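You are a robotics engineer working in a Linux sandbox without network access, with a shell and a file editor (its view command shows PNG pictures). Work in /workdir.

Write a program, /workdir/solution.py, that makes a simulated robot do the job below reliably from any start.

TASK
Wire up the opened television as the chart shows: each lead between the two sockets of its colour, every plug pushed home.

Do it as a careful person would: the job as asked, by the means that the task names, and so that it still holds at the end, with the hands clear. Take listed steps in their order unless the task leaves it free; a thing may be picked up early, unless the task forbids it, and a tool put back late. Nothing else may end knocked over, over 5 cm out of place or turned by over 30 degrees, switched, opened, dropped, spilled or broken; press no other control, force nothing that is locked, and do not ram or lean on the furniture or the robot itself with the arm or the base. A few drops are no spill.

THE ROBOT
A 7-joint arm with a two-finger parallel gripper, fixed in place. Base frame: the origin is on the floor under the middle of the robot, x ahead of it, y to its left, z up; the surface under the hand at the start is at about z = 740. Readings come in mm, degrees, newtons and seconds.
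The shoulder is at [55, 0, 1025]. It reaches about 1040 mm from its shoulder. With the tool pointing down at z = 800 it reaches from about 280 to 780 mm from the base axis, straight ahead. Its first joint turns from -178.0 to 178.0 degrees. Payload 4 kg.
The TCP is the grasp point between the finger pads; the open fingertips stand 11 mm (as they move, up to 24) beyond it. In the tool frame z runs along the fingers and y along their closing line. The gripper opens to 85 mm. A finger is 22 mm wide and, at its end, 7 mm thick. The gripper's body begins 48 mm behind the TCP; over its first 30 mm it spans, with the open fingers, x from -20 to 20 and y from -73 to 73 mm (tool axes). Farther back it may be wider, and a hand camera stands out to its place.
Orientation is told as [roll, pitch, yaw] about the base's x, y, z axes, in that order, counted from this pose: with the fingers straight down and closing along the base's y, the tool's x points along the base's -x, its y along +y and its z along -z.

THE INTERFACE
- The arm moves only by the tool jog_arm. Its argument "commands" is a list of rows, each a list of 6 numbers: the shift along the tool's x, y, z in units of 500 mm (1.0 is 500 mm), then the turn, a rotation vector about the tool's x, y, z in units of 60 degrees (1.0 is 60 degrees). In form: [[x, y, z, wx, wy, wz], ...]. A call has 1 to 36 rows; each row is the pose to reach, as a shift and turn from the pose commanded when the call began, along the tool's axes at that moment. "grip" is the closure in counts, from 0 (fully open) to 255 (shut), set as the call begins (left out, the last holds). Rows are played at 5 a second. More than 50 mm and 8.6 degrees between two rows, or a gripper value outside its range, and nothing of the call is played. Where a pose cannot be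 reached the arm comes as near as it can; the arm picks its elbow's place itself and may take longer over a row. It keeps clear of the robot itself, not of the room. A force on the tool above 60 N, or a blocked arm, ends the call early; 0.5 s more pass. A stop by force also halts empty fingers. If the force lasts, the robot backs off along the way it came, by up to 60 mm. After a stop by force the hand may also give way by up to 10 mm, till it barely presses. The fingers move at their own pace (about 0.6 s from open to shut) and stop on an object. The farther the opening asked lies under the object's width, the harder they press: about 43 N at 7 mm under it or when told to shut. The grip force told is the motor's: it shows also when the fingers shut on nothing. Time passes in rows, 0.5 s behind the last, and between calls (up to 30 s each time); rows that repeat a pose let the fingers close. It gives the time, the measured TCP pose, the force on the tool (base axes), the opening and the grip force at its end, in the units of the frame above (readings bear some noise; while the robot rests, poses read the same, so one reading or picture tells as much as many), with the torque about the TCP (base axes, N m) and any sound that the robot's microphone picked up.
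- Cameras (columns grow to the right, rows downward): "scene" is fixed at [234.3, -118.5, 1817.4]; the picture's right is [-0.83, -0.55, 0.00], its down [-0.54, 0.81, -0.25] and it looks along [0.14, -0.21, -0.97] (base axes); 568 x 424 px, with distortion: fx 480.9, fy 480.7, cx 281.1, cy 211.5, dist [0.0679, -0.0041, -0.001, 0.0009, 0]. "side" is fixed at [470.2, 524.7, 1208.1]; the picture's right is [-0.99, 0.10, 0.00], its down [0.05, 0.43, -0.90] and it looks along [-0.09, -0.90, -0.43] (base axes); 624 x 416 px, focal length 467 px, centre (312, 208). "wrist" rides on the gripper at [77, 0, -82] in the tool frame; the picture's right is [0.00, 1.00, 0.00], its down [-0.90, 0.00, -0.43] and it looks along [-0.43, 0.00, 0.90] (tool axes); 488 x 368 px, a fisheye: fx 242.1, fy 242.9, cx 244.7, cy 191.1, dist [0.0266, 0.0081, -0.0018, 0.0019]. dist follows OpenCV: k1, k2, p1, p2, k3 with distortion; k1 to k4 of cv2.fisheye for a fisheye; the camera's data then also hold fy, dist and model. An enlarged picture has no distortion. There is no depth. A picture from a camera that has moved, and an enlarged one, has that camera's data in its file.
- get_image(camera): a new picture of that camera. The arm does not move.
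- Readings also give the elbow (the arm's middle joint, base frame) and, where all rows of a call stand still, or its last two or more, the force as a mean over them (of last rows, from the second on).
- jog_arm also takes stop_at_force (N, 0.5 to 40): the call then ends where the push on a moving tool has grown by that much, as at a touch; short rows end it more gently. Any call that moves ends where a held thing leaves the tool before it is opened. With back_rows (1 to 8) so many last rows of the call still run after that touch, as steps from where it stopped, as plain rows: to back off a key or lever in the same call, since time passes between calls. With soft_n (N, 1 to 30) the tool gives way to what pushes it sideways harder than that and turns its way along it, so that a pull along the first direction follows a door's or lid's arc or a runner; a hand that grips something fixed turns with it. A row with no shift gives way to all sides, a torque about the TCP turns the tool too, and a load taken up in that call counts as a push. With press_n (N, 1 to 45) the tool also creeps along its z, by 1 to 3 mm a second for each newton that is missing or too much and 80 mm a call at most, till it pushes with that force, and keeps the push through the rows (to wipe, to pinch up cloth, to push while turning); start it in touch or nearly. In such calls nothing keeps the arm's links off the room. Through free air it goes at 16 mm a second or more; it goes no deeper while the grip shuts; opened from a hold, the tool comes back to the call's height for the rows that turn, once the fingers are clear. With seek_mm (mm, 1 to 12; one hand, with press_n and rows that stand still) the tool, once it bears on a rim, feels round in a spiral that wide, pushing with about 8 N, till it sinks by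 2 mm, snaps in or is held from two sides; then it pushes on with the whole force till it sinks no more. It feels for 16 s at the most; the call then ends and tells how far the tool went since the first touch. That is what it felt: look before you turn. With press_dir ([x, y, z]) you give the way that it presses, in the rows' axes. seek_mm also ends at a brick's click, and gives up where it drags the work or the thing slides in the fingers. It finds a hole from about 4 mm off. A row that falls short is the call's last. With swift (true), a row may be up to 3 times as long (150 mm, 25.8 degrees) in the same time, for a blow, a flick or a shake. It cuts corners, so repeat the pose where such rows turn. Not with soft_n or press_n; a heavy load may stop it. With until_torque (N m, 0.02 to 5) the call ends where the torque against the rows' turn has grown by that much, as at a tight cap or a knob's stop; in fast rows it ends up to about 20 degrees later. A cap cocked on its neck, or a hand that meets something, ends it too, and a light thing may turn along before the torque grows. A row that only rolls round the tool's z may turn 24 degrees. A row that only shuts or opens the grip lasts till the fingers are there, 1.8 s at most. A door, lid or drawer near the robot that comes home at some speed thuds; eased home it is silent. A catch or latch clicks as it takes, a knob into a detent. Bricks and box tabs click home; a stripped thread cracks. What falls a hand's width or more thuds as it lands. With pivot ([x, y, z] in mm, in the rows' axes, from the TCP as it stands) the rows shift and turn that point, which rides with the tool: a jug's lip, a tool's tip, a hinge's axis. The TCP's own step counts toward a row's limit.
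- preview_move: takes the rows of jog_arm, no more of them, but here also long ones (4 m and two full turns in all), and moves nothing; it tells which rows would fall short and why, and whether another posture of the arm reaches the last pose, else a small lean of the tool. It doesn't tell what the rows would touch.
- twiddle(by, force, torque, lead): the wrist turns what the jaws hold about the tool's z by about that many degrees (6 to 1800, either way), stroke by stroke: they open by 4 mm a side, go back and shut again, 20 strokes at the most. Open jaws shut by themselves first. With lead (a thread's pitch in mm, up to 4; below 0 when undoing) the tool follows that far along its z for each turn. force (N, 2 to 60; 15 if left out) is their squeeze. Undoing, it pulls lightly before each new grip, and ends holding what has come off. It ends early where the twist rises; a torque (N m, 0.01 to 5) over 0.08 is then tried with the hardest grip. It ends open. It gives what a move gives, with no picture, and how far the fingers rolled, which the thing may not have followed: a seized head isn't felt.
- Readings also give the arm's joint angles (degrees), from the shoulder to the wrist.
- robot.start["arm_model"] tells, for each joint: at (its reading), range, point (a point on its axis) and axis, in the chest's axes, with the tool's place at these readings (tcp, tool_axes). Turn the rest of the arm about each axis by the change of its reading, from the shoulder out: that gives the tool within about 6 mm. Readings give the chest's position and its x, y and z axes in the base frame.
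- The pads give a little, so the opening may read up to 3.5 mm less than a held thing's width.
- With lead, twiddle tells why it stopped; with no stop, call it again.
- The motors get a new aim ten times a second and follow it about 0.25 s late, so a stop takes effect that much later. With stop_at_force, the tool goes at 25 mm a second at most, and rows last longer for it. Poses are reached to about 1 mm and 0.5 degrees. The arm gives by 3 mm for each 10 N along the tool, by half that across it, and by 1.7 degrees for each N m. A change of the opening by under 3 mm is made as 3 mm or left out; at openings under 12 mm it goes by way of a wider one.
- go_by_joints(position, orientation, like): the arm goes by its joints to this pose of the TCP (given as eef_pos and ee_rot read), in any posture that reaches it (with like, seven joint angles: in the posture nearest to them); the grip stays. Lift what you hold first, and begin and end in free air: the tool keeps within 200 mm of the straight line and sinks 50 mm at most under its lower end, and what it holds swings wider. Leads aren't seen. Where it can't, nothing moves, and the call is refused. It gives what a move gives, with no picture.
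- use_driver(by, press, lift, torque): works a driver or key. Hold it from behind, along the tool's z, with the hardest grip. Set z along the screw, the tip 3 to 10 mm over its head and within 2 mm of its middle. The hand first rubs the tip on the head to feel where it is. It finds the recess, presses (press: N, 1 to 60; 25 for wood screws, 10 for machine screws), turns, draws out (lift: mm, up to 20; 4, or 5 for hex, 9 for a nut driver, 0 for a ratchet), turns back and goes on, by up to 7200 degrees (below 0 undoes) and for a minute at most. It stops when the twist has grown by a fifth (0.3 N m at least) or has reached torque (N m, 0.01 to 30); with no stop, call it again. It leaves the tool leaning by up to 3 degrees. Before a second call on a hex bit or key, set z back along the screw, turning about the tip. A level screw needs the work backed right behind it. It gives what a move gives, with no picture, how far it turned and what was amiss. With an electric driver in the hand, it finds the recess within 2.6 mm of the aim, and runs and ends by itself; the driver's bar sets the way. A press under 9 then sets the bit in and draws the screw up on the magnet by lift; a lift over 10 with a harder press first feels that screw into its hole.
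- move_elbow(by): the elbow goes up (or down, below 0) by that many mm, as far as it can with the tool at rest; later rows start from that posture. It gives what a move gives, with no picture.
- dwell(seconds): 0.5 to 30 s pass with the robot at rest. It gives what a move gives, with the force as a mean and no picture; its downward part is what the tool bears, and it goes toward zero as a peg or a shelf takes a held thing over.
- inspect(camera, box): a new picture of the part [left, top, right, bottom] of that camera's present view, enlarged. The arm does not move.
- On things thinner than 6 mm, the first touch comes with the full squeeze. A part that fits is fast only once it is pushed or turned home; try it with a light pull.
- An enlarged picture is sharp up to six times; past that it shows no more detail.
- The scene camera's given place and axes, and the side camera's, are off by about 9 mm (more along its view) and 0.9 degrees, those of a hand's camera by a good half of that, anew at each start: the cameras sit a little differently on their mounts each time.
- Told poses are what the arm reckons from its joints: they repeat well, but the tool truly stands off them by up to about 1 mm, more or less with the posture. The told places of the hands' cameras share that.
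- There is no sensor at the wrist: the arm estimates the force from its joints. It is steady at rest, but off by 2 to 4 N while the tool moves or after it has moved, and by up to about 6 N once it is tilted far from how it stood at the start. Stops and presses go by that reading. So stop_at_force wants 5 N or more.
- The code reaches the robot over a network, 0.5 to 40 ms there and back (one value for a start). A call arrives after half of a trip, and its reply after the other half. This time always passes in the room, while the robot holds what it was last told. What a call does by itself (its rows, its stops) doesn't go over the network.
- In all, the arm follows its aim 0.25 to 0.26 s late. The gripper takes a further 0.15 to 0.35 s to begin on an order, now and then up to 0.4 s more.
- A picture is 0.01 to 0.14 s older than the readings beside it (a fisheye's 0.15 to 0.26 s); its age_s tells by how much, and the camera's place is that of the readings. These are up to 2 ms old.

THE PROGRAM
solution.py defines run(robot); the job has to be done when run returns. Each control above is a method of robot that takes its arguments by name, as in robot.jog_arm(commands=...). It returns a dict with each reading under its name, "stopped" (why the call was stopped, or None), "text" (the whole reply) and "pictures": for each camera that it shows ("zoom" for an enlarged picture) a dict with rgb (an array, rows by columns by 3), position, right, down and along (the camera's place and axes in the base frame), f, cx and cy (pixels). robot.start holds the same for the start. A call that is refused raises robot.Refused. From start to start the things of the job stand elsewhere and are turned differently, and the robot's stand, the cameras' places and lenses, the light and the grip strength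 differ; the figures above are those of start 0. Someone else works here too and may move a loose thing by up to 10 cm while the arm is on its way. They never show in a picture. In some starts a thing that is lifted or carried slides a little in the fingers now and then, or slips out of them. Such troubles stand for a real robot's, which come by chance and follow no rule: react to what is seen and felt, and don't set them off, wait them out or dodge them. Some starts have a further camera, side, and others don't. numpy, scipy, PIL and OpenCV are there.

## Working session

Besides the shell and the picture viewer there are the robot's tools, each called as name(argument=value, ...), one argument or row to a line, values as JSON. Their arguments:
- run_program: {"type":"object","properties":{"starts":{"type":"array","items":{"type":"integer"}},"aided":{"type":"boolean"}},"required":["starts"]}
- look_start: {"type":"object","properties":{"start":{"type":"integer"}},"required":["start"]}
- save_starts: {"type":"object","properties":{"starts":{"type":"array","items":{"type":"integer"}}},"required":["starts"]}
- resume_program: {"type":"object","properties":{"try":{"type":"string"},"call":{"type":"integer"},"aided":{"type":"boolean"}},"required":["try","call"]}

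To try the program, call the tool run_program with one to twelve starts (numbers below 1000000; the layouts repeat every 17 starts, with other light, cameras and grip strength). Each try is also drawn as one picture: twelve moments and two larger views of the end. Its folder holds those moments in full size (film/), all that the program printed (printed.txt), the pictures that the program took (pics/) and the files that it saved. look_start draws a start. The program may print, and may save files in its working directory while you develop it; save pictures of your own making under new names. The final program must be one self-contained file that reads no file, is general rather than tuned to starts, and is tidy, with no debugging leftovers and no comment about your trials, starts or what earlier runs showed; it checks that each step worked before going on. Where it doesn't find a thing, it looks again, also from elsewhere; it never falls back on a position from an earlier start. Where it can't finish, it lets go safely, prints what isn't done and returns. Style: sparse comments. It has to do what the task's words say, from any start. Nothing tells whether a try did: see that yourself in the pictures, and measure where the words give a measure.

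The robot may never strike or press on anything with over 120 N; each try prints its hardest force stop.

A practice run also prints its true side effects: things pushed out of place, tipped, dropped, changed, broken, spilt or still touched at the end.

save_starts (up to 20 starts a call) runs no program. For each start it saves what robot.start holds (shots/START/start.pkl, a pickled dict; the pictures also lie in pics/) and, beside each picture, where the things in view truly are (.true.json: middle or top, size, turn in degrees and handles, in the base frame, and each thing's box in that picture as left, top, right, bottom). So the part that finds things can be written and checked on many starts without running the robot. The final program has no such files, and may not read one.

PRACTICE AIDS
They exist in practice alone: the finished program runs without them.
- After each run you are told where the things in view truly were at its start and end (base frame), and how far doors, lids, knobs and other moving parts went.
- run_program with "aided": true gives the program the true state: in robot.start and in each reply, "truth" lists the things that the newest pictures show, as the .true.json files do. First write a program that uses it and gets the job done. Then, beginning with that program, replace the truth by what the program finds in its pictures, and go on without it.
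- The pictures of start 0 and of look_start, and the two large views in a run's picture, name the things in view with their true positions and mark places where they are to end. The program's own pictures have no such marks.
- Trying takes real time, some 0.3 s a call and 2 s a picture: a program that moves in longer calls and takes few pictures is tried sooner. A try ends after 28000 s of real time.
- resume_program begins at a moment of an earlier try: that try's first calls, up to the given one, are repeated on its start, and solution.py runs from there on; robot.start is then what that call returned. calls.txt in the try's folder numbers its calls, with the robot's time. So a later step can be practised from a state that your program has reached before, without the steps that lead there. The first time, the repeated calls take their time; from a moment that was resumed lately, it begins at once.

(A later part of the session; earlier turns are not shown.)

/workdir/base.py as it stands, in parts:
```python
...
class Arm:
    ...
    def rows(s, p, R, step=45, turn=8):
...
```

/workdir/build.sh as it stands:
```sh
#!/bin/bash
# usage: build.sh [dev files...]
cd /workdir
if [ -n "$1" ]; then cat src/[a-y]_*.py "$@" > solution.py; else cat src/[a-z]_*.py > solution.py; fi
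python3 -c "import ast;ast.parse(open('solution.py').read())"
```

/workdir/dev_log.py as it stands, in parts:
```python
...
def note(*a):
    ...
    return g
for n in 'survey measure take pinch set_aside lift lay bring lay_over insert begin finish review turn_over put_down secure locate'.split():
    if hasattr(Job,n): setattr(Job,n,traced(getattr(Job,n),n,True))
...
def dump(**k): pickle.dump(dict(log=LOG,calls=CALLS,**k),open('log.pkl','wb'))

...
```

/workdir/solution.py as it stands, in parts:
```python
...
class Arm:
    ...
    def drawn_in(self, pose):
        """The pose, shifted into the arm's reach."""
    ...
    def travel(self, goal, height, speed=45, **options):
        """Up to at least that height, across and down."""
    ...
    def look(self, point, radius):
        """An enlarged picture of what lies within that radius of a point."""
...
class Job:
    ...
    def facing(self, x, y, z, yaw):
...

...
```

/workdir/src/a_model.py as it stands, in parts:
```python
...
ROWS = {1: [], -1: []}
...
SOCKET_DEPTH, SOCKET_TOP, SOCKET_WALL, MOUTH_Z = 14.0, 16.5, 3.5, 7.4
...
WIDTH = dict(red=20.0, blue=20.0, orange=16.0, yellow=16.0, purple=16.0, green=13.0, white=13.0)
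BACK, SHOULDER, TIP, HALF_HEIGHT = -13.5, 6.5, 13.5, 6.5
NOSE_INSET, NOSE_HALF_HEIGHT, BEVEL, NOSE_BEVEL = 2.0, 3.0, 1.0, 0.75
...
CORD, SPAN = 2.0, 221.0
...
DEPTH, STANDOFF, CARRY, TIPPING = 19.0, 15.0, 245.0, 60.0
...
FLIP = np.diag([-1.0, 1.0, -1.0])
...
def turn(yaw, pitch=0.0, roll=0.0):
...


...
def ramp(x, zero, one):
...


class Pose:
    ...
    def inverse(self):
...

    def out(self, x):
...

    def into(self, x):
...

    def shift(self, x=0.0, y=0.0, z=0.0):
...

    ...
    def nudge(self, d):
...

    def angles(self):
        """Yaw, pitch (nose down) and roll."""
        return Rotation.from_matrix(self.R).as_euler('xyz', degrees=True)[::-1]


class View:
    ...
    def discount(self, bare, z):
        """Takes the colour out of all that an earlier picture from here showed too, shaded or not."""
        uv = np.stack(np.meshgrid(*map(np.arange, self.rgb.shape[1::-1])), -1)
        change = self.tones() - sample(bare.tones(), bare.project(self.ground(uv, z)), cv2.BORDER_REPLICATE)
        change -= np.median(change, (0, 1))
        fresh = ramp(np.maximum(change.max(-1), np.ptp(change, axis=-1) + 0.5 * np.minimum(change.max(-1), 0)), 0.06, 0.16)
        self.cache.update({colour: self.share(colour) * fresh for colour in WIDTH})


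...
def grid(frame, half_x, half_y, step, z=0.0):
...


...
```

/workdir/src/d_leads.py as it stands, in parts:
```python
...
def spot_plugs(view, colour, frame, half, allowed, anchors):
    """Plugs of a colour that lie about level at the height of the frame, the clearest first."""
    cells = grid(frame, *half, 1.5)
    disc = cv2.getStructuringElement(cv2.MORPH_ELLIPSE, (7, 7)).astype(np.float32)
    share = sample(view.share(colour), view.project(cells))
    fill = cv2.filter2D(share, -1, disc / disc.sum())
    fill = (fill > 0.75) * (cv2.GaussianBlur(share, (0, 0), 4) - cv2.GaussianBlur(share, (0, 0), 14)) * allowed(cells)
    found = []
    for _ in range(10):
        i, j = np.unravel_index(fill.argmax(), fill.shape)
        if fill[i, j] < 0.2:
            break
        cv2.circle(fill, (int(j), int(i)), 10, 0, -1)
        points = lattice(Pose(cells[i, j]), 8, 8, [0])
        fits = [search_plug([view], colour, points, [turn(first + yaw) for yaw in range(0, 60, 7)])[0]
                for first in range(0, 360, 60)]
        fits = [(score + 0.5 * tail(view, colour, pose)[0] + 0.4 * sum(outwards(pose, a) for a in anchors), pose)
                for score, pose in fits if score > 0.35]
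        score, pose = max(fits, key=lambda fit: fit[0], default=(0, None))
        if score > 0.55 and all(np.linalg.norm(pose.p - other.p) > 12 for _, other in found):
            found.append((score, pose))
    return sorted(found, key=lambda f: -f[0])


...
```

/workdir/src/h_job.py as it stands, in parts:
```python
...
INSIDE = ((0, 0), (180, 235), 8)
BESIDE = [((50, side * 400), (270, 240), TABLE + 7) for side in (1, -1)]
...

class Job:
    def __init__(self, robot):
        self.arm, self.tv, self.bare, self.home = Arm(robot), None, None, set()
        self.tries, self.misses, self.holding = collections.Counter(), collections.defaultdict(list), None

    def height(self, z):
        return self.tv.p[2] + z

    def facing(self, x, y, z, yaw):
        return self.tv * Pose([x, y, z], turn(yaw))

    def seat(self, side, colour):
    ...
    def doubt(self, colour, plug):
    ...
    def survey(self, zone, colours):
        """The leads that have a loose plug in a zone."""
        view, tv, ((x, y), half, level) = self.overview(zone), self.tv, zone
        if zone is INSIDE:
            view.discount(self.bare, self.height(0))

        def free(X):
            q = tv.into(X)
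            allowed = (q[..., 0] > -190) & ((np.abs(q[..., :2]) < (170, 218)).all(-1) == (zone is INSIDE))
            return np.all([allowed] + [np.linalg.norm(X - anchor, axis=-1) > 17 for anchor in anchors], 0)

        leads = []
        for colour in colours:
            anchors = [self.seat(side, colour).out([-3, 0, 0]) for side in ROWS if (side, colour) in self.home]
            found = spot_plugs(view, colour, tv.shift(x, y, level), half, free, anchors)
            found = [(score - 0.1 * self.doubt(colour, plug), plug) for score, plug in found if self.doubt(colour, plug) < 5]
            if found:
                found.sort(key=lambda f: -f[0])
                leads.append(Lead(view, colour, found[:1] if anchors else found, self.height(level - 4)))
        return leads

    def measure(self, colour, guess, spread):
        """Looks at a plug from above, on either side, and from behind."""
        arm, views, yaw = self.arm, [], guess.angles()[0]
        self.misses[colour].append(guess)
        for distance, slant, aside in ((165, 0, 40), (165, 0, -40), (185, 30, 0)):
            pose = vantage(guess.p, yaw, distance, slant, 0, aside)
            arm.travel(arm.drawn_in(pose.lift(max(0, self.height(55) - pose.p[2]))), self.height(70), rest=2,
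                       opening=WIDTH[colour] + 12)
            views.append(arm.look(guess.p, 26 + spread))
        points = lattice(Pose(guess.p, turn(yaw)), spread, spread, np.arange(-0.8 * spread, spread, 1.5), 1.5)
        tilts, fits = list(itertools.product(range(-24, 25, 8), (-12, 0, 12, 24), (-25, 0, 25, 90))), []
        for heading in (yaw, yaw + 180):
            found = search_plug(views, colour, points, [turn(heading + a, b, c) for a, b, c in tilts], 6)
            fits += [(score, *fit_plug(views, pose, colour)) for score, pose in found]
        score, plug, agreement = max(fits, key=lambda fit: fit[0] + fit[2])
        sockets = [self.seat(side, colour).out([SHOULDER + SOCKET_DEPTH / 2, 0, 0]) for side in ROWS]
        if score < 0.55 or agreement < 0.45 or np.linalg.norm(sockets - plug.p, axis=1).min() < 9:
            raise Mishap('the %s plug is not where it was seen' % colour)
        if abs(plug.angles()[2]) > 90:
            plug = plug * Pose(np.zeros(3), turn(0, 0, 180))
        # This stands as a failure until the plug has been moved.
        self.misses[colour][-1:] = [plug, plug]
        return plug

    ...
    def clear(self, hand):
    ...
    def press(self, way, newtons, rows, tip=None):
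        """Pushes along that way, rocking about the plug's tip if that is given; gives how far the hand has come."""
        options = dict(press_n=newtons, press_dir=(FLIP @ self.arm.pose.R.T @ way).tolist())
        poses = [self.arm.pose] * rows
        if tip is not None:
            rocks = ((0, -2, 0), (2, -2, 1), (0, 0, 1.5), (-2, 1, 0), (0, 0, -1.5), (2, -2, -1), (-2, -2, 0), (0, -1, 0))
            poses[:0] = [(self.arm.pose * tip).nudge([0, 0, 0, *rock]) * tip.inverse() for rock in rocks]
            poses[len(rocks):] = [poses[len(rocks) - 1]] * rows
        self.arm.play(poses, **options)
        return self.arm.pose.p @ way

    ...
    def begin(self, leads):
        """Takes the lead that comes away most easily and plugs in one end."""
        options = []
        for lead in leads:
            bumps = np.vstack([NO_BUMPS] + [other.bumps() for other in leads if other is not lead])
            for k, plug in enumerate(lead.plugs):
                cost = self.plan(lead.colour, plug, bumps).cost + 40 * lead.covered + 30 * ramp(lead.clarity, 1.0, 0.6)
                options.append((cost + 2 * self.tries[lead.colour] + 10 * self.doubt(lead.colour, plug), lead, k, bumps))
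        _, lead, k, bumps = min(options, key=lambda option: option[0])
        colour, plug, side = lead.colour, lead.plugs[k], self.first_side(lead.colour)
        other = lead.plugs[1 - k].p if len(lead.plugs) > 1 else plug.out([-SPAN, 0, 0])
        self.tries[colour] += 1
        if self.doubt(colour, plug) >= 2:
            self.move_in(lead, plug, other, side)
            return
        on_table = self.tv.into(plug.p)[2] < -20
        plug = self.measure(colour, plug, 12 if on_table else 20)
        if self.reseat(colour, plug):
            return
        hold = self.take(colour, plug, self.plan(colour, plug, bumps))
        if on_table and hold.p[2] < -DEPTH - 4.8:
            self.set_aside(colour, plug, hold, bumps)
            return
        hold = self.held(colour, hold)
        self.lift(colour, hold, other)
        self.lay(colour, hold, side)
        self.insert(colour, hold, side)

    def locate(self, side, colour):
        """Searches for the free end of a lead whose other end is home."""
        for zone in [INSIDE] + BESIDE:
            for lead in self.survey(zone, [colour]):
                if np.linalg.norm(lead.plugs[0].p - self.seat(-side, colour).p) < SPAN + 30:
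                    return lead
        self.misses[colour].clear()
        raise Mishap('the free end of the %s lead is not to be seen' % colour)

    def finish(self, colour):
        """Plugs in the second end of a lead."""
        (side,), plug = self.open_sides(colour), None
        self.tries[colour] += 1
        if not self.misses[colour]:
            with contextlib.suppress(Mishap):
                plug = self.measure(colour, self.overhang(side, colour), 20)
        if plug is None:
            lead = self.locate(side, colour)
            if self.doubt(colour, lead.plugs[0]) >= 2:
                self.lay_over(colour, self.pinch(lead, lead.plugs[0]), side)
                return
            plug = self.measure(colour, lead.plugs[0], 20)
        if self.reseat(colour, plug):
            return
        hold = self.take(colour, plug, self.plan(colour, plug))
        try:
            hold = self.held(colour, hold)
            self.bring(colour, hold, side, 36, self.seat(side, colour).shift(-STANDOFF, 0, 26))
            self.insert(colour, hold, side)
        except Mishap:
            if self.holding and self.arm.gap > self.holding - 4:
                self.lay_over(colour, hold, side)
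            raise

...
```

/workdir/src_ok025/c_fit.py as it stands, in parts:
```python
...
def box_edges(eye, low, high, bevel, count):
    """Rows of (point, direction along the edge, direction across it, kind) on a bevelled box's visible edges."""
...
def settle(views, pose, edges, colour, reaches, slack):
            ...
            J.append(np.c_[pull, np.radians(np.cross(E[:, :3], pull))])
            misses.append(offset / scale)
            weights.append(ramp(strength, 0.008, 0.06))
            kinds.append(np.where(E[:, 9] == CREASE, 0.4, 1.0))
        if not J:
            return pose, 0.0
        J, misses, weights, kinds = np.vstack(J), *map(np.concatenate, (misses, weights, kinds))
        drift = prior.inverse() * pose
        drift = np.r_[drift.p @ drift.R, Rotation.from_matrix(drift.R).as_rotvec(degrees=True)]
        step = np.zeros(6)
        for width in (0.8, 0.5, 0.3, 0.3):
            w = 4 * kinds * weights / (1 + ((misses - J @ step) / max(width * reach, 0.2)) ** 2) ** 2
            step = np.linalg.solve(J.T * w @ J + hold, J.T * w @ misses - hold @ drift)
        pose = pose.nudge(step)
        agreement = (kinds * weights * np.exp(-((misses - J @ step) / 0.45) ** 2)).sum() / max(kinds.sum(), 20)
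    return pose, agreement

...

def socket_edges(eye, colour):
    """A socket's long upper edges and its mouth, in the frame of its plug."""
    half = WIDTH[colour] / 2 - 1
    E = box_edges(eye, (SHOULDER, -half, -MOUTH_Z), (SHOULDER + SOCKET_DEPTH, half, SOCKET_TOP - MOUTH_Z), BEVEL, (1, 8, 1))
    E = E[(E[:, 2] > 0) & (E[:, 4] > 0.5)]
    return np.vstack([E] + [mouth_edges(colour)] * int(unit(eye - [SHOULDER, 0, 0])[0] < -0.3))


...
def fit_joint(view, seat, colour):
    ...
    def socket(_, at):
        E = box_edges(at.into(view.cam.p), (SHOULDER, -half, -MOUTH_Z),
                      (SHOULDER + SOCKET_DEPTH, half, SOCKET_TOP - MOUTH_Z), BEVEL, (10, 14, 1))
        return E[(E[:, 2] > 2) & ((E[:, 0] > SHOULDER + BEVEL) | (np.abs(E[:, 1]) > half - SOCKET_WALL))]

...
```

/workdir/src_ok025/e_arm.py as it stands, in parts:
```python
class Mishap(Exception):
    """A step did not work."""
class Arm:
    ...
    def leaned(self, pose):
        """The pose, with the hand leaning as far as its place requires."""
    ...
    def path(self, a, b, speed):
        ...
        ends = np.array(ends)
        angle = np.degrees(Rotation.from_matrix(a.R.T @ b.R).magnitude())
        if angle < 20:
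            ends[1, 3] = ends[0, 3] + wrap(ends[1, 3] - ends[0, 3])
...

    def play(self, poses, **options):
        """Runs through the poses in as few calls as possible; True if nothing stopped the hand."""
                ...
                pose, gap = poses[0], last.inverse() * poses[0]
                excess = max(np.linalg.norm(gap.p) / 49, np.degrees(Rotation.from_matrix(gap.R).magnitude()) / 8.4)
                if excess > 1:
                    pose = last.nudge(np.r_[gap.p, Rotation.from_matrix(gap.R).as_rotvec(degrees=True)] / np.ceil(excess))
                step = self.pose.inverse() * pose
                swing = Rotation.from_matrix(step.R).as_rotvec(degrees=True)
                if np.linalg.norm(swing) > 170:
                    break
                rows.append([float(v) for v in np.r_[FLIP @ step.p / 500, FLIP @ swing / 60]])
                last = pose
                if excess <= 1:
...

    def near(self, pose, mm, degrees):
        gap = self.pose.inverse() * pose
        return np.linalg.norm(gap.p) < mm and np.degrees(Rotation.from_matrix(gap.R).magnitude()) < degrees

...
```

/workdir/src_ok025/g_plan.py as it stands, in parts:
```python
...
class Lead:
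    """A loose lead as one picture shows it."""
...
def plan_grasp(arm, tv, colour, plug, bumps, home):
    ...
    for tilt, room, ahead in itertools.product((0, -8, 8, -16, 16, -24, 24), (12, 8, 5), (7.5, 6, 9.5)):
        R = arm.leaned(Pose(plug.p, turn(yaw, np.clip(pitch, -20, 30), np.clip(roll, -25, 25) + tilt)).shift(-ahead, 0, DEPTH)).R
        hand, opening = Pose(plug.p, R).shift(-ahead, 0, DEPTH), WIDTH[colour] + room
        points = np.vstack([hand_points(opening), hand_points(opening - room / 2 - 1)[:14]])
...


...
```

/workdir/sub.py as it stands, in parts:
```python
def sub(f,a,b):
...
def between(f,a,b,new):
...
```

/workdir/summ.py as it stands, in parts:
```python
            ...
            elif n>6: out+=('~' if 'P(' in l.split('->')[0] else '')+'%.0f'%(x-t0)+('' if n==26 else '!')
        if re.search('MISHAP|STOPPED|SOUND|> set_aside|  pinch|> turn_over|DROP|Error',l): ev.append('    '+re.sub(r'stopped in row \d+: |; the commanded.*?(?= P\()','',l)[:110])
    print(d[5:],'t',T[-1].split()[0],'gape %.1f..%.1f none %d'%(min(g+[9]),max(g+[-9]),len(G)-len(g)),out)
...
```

```bash
cd /workdir; python3 - <<'EOF'
from sub import *
sub('d_leads.py',"        if score > 0.55 and all(","        if score > (0.4 if anchors else 0.55) and all(")
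sub('d_leads.py',"for score, pose in fits if score > 0.35]","for score, pose in fits if score > (0.3 if anchors else 0.35)]")
sub('d_leads.py','''    """Plugs of a colour that lie about level at the height of the frame, the clearest first."""
    cells = grid(frame, *half, 1.5)
''','''    """Plugs of a colour that lie about level at the frame's height, the clearest first; `anchors` are those home."""
    cells = grid(frame, *half, 1.5)
    allowed = np.all([allowed(cells)] + [np.linalg.norm(cells - anchor, axis=-1) > 17 for anchor in anchors], 0)
''')
sub('d_leads.py',"14)) * allowed(cells)","14)) * allowed")
between('h_job.py',"        def free(X):","    def measure",'''        def within(X):
            q = tv.into(X)
            return (q[..., 0] > -190) & ((np.abs(q[..., :2]) < (170, 218)).all(-1) == (zone is INSIDE))

        leads = []
        for colour in colours:
            anchors = [self.seat(side, colour).out([-3, 0, 0]) for side in ROWS if (side, colour) in self.home]
            found = [(score - 0.1 * self.doubt(colour, plug), plug)
                     for score, plug in spot_plugs(view, colour, tv.shift(x, y, level), half, within, anchors)
                     if self.doubt(colour, plug) < 5]
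            if found:
                found.sort(key=lambda f: -f[0])
                leads.append(Lead(view, colour, found[:1] if anchors else found, self.height(level - 4)))
        return leads

''')
between('h_job.py',"        for zone in [INSIDE] + BESIDE:\n            for lead","    def finish",'''        leads = []
        for zone in [INSIDE] + BESIDE:
            leads += [lead for lead in self.survey(zone, [colour])
                      if np.linalg.norm(lead.plugs[0].p - self.seat(-side, colour).p) < SPAN + 30]
            if any(lead.clarity + 0.1 * self.doubt(colour, lead.plugs[0]) > 0.55 for lead in leads):
                break
        if not leads:
            self.misses[colour].clear()
            raise Mishap('the free end of the %s lead is not to be seen' % colour)
        return max(leads, key=lambda lead: lead.clarity)

''')
sub('a_model.py','''        fresh = ramp(np.maximum(change.max(-1), np.ptp(change, axis=-1) + 0.5 * np.minimum(change.max(-1), 0)), 0.06, 0.16)
''','''        brighter, tinted = change.max(-1), np.ptp(change, axis=-1)
        fresh = ramp(np.maximum(brighter, tinted + 0.5 * np.minimum(brighter, 0)), 0.06, 0.16)
''')
sub('c_fit.py','''    half = WIDTH[colour] / 2 - 1
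    E = box_edges(eye, (SHOULDER, -half, -MOUTH_Z), (SHOULDER + SOCKET_DEPTH, half, SOCKET_TOP - MOUTH_Z), BEVEL, (1, 8, 1))
''','''    E = box_edges(eye, *socket_box(WIDTH[colour] / 2 - 1), BEVEL, (1, 8, 1))
''')
sub('c_fit.py','''def socket_edges(''','''def socket_box(half):
    return (SHOULDER, -half, -MOUTH_Z), (SHOULDER + SOCKET_DEPTH, half, SOCKET_TOP - MOUTH_Z)


def socket_edges(''')
sub('c_fit.py','''        E = box_edges(at.into(view.cam.p), (SHOULDER, -half, -MOUTH_Z),
                      (SHOULDER + SOCKET_DEPTH, half, SOCKET_TOP - MOUTH_Z), BEVEL, (10, 14, 1))
''','''        E = box_edges(at.into(view.cam.p), *socket_box(half), BEVEL, (10, 14, 1))
''')
sub('e_arm.py','''                excess = max(np.linalg.norm(gap.p) / 49, np.degrees(Rotation.from_matrix(gap.R).magnitude()) / 8.4)
                if excess > 1:
                    pose = last.nudge(np.r_[gap.p, Rotation.from_matrix(gap.R).as_rotvec(degrees=True)] / np.ceil(excess))
                step = self.pose.inverse() * pose
                swing = Rotation.from_matrix(step.R).as_rotvec(degrees=True)
                if np.linalg.norm(swing) > 170:
                    break
                rows.append([float(v) for v in np.r_[FLIP @ step.p / 500, FLIP @ swing / 60]])
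''','''                excess = max(np.linalg.norm(gap.p) / 49, np.linalg.norm(gap.swing()) / 8.4)
                if excess > 1:
                    pose = last.nudge(np.r_[gap.p, gap.swing()] / np.ceil(excess))
                step = self.pose.inverse() * pose
                if np.linalg.norm(step.swing()) > 170:
                    break
                rows.append([float(v) for v in np.r_[FLIP @ step.p / 500, FLIP @ step.swing() / 60]])
''')
sub('e_arm.py',"np.degrees(Rotation.from_matrix(gap.R).magnitude()) < degrees","np.linalg.norm(gap.swing()) < degrees")
sub('e_arm.py','''        angle = np.degrees(Rotation.from_matrix(a.R.T @ b.R).magnitude())
        if angle < 20:''','''        if np.linalg.norm((a.inverse() * b).swing()) < 20:''')
sub('c_fit.py',"Rotation.from_matrix(drift.R).as_rotvec(degrees=True)]","drift.swing()]")
sub('a_model.py','''    def angles(self):''','''    def swing(self):
        return Rotation.from_matrix(self.R).as_rotvec(degrees=True)

    def angles(self):''')
sub('g_plan.py','''        R = arm.leaned(Pose(plug.p, turn(yaw, np.clip(pitch, -20, 30), np.clip(roll, -25, 25) + tilt)).shift(-ahead, 0, DEPTH)).R
''','''        R = turn(yaw, np.clip(pitch, -20, 30), np.clip(roll, -25, 25) + tilt)
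        R = arm.leaned(Pose(plug.p, R).shift(-ahead, 0, DEPTH)).R
''')
sub('h_job.py','''            rocks = ((0, -2, 0), (2, -2, 1), (0, 0, 1.5), (-2, 1, 0), (0, 0, -1.5), (2, -2, -1), (-2, -2, 0), (0, -1, 0))
            poses[:0] = [(self.arm.pose * tip).nudge([0, 0, 0, *rock]) * tip.inverse() for rock in rocks]
            poses[len(rocks):] = [poses[len(rocks) - 1]] * rows
        self.arm.play(poses, **options)
''','''            poses = [(self.arm.pose * tip).nudge([0, 0, 0, *rock]) * tip.inverse() for rock in ROCKING]
            poses += poses[-1:] * rows
        self.arm.play(poses, **options)
''')
sub('h_job.py','''

class Job:''','''# Small turns (roll, pitch, yaw) that work a pushed plug past the rim of its socket.
ROCKING = ((0, -2, 0), (2, -2, 1), (0, 0, 1.5), (-2, 1, 0), (0, 0, -1.5), (2, -2, -1), (-2, -2, 0), (0, -1, 0))


class Job:''')
sub('h_job.py','''                options.append((cost + 2 * self.tries[lead.colour] + 10 * self.doubt(lead.colour, plug), lead, k, bumps))
''','''                cost += 2 * self.tries[lead.colour] + 10 * self.doubt(lead.colour, plug)
                options.append((cost, lead, k, bumps))
''')
EOF
./build.sh; awk 'length>120' solution.py; python3 t21.py 025_start3 | grep blue | cut -c1-150 | head -4; sed -i 's/turn_over put_down/move_in put_down/' dev_log.py; sed -i 's/> turn_over/> move_in/' summ.py; wc solution.py
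```

```text
025_start3 492 V106 0.3s [('blue', 1.45, [(115, -135, -91)])]
025_start3 508 V107 0.3s [('blue', 1.44, [(120, -134, -91)])]
025_start3 541 V111 0.3s [('blue', 0.68, [(149, -95, -31)])]
025_start3 556 V115 0.3s [('blue', 0.66, [(149, -95, -31)])]
 1406  8883 70900 solution.py
```

run_program(
  starts=[17,25],
)

```text
start 17: the program ran to its end; ended at 615 s after 431 calls; force stops 0; side effects: none; picture: runs/026_start17/film.png
truly, at the start (base frame, mm): red lead middle [491.0, -131.0, 743.0]; red plug middle [418.0, -49.0, 746.0], turned 41.0 degrees; red plug middle [564.0, -215.0, 746.0], turned -139.0 degrees; green lead middle [648.0, -139.0, 743.0]; green plug middle [541.0, -110.0, 747.0], turned 76.0 degrees; green plug middle [753.0, -172.0, 746.0], turned -108.0 degrees; orange lead middle [567.0, -122.0, 743.0]; orange plug middle [489.0, -44.0, 746.0], turned 46.0 degrees; orange plug middle [643.0, -202.0, 746.0], turned -136.0 degrees; purple lead middle [615.0, -13.0, 743.0]; purple plug middle [526.0, 54.0, 746.0], turned 53.0 degrees; purple plug middle [702.0, -80.0, 746.0], turned -127.0 degrees; yellow lead middle [134.0, -487.0, 743.0]; yellow plug middle [58.0, -407.0, 746.0], turned 44.0 degrees; yellow plug middle [210.0, -568.0, 746.0], turned -136.0 degrees; blue lead middle [225.0, -567.0, 744.0]
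truly, at the end (base frame, mm): red lead middle [412.0, -399.0, 780.0]; red plug middle [345.0, -470.0, 785.0], turned 135.0 degrees; red plug middle [443.0, -318.0, 785.0], turned -45.0 degrees; green lead middle [290.0, -291.0, 777.0]; green plug middle [362.0, -237.0, 785.0], turned -44.0 degrees; green plug middle [210.0, -335.0, 785.0], turned 136.0 degrees; orange lead middle [402.0, -413.0, 777.0]; orange plug middle [372.0, -497.0, 785.0], turned 136.0 degrees; orange plug middle [470.0, -345.0, 785.0], turned -46.0 degrees; purple lead middle [323.0, -324.0, 777.0]; purple plug middle [389.0, -264.0, 785.0], turned -44.0 degrees; purple plug middle [237.0, -362.0, 785.0], turned 135.0 degrees; yellow lead middle [341.0, -350.0, 778.0]; yellow plug middle [291.0, -416.0, 785.0], turned 135.0 degrees; yellow plug middle [416.0, -291.0, 785.0], turned -44.0 degrees; blue lead middle [408.0, -408.0, 779.0]
All 14 plugs are home.

start 25: the program ran to its end; ended at 605 s after 433 calls; force stops 0; side effects: none; picture: runs/026_start25/film.png
truly, at the start (base frame, mm): red lead middle [499.0, -207.0, 743.0]; red plug middle [424.0, -126.0, 746.0], turned 43.0 degrees; red plug middle [574.0, -288.0, 746.0], turned -137.0 degrees; green lead middle [539.0, -163.0, 743.0]; green plug middle [448.0, -100.0, 746.0], turned 55.0 degrees; green plug middle [629.0, -227.0, 746.0], turned -125.0 degrees; orange lead middle [540.0, -51.0, 743.0]; orange plug middle [465.0, 30.0, 746.0], turned 42.0 degrees; orange plug middle [614.0, -133.0, 746.0], turned -138.0 degrees; purple lead middle [607.0, -55.0, 743.0]; purple plug middle [533.0, 28.0, 746.0], turned 41.0 degrees; purple plug middle [679.0, -138.0, 746.0], turned -139.0 degrees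; yellow lead middle [131.0, -633.0, 743.0]; yellow plug middle [72.0, -539.0, 746.0], turned 32.0 degrees; yellow plug middle [188.0, -727.0, 746.0], turned -148.0 degrees; blue lead middle [94.0, -680.0, 743.0]
truly, at the end (base frame, mm): red lead middle [341.0, -399.0, 779.0]; red plug middle [274.0, -470.0, 785.0], turned 135.0 degrees; red plug middle [372.0, -318.0, 785.0], turned -45.0 degrees; green lead middle [223.0, -295.0, 777.0]; green plug middle [292.0, -237.0, 784.0], turned -45.0 degrees; green plug middle [140.0, -335.0, 785.0], turned 135.0 degrees; orange lead middle [332.0, -413.0, 777.0]; orange plug middle [301.0, -497.0, 785.0], turned 136.0 degrees; orange plug middle [399.0, -345.0, 785.0], turned -46.0 degrees; purple lead middle [249.0, -320.0, 777.0]; purple plug middle [319.0, -264.0, 784.0], turned -45.0 degrees; purple plug middle [167.0, -362.0, 785.0], turned 136.0 degrees; yellow lead middle [299.0, -364.0, 778.0]; yellow plug middle [346.0, -291.0, 784.0], turned -45.0 degrees; yellow plug middle [221.0, -416.0, 785.0], turned 135.0 degrees; blue lead middle [336.0, -405.0, 779.0]
All 14 plugs are home.
```

```bash
cd /workdir; cp solution.py solution_final_026.py; cat > dev3.py <<'EOF'
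_print=print
def print(*a):
    note('PRINT',*a)
    if not str(a[0]).startswith('Trying'): _print(*a)
_run=run; _init=Job.__init__; JOB=[None]
def init_logged(self,robot): JOB[0]=self; _init(self,robot)
Job.__init__=init_logged
def run(robot):
    try:
        _run(robot); job=JOB[0]
        job.arm.travel(job.arm.drawn_in(job.facing(-20,0,230,180)),950,rest=2,opening=85); job.arm.look(job.tv.p,170)
    finally:
        dump(tv=(JOB[0].tv.p,JOB[0].tv.R))
EOF
sed -i 's/cat src\/\[a-y\]_\*.py "\$@"/cat src\/[a-z]_*.py "$@"/' build.sh; cat build.sh; ./build.sh dev_log.py dev3.py; df -h /workdir | tail -1; du -sh runs
```

```text
#!/bin/bash
# usage: build.sh [dev files...]
cd /workdir
if [ -n "$1" ]; then cat src/[a-z]_*.py "$@" > solution.py; else cat src/[a-z]_*.py > solution.py; fi
python3 -c "import ast;ast.parse(open('solution.py').read())"
/dev/vda        252G  4.4G   77G   6% /
2.9G	runs
```

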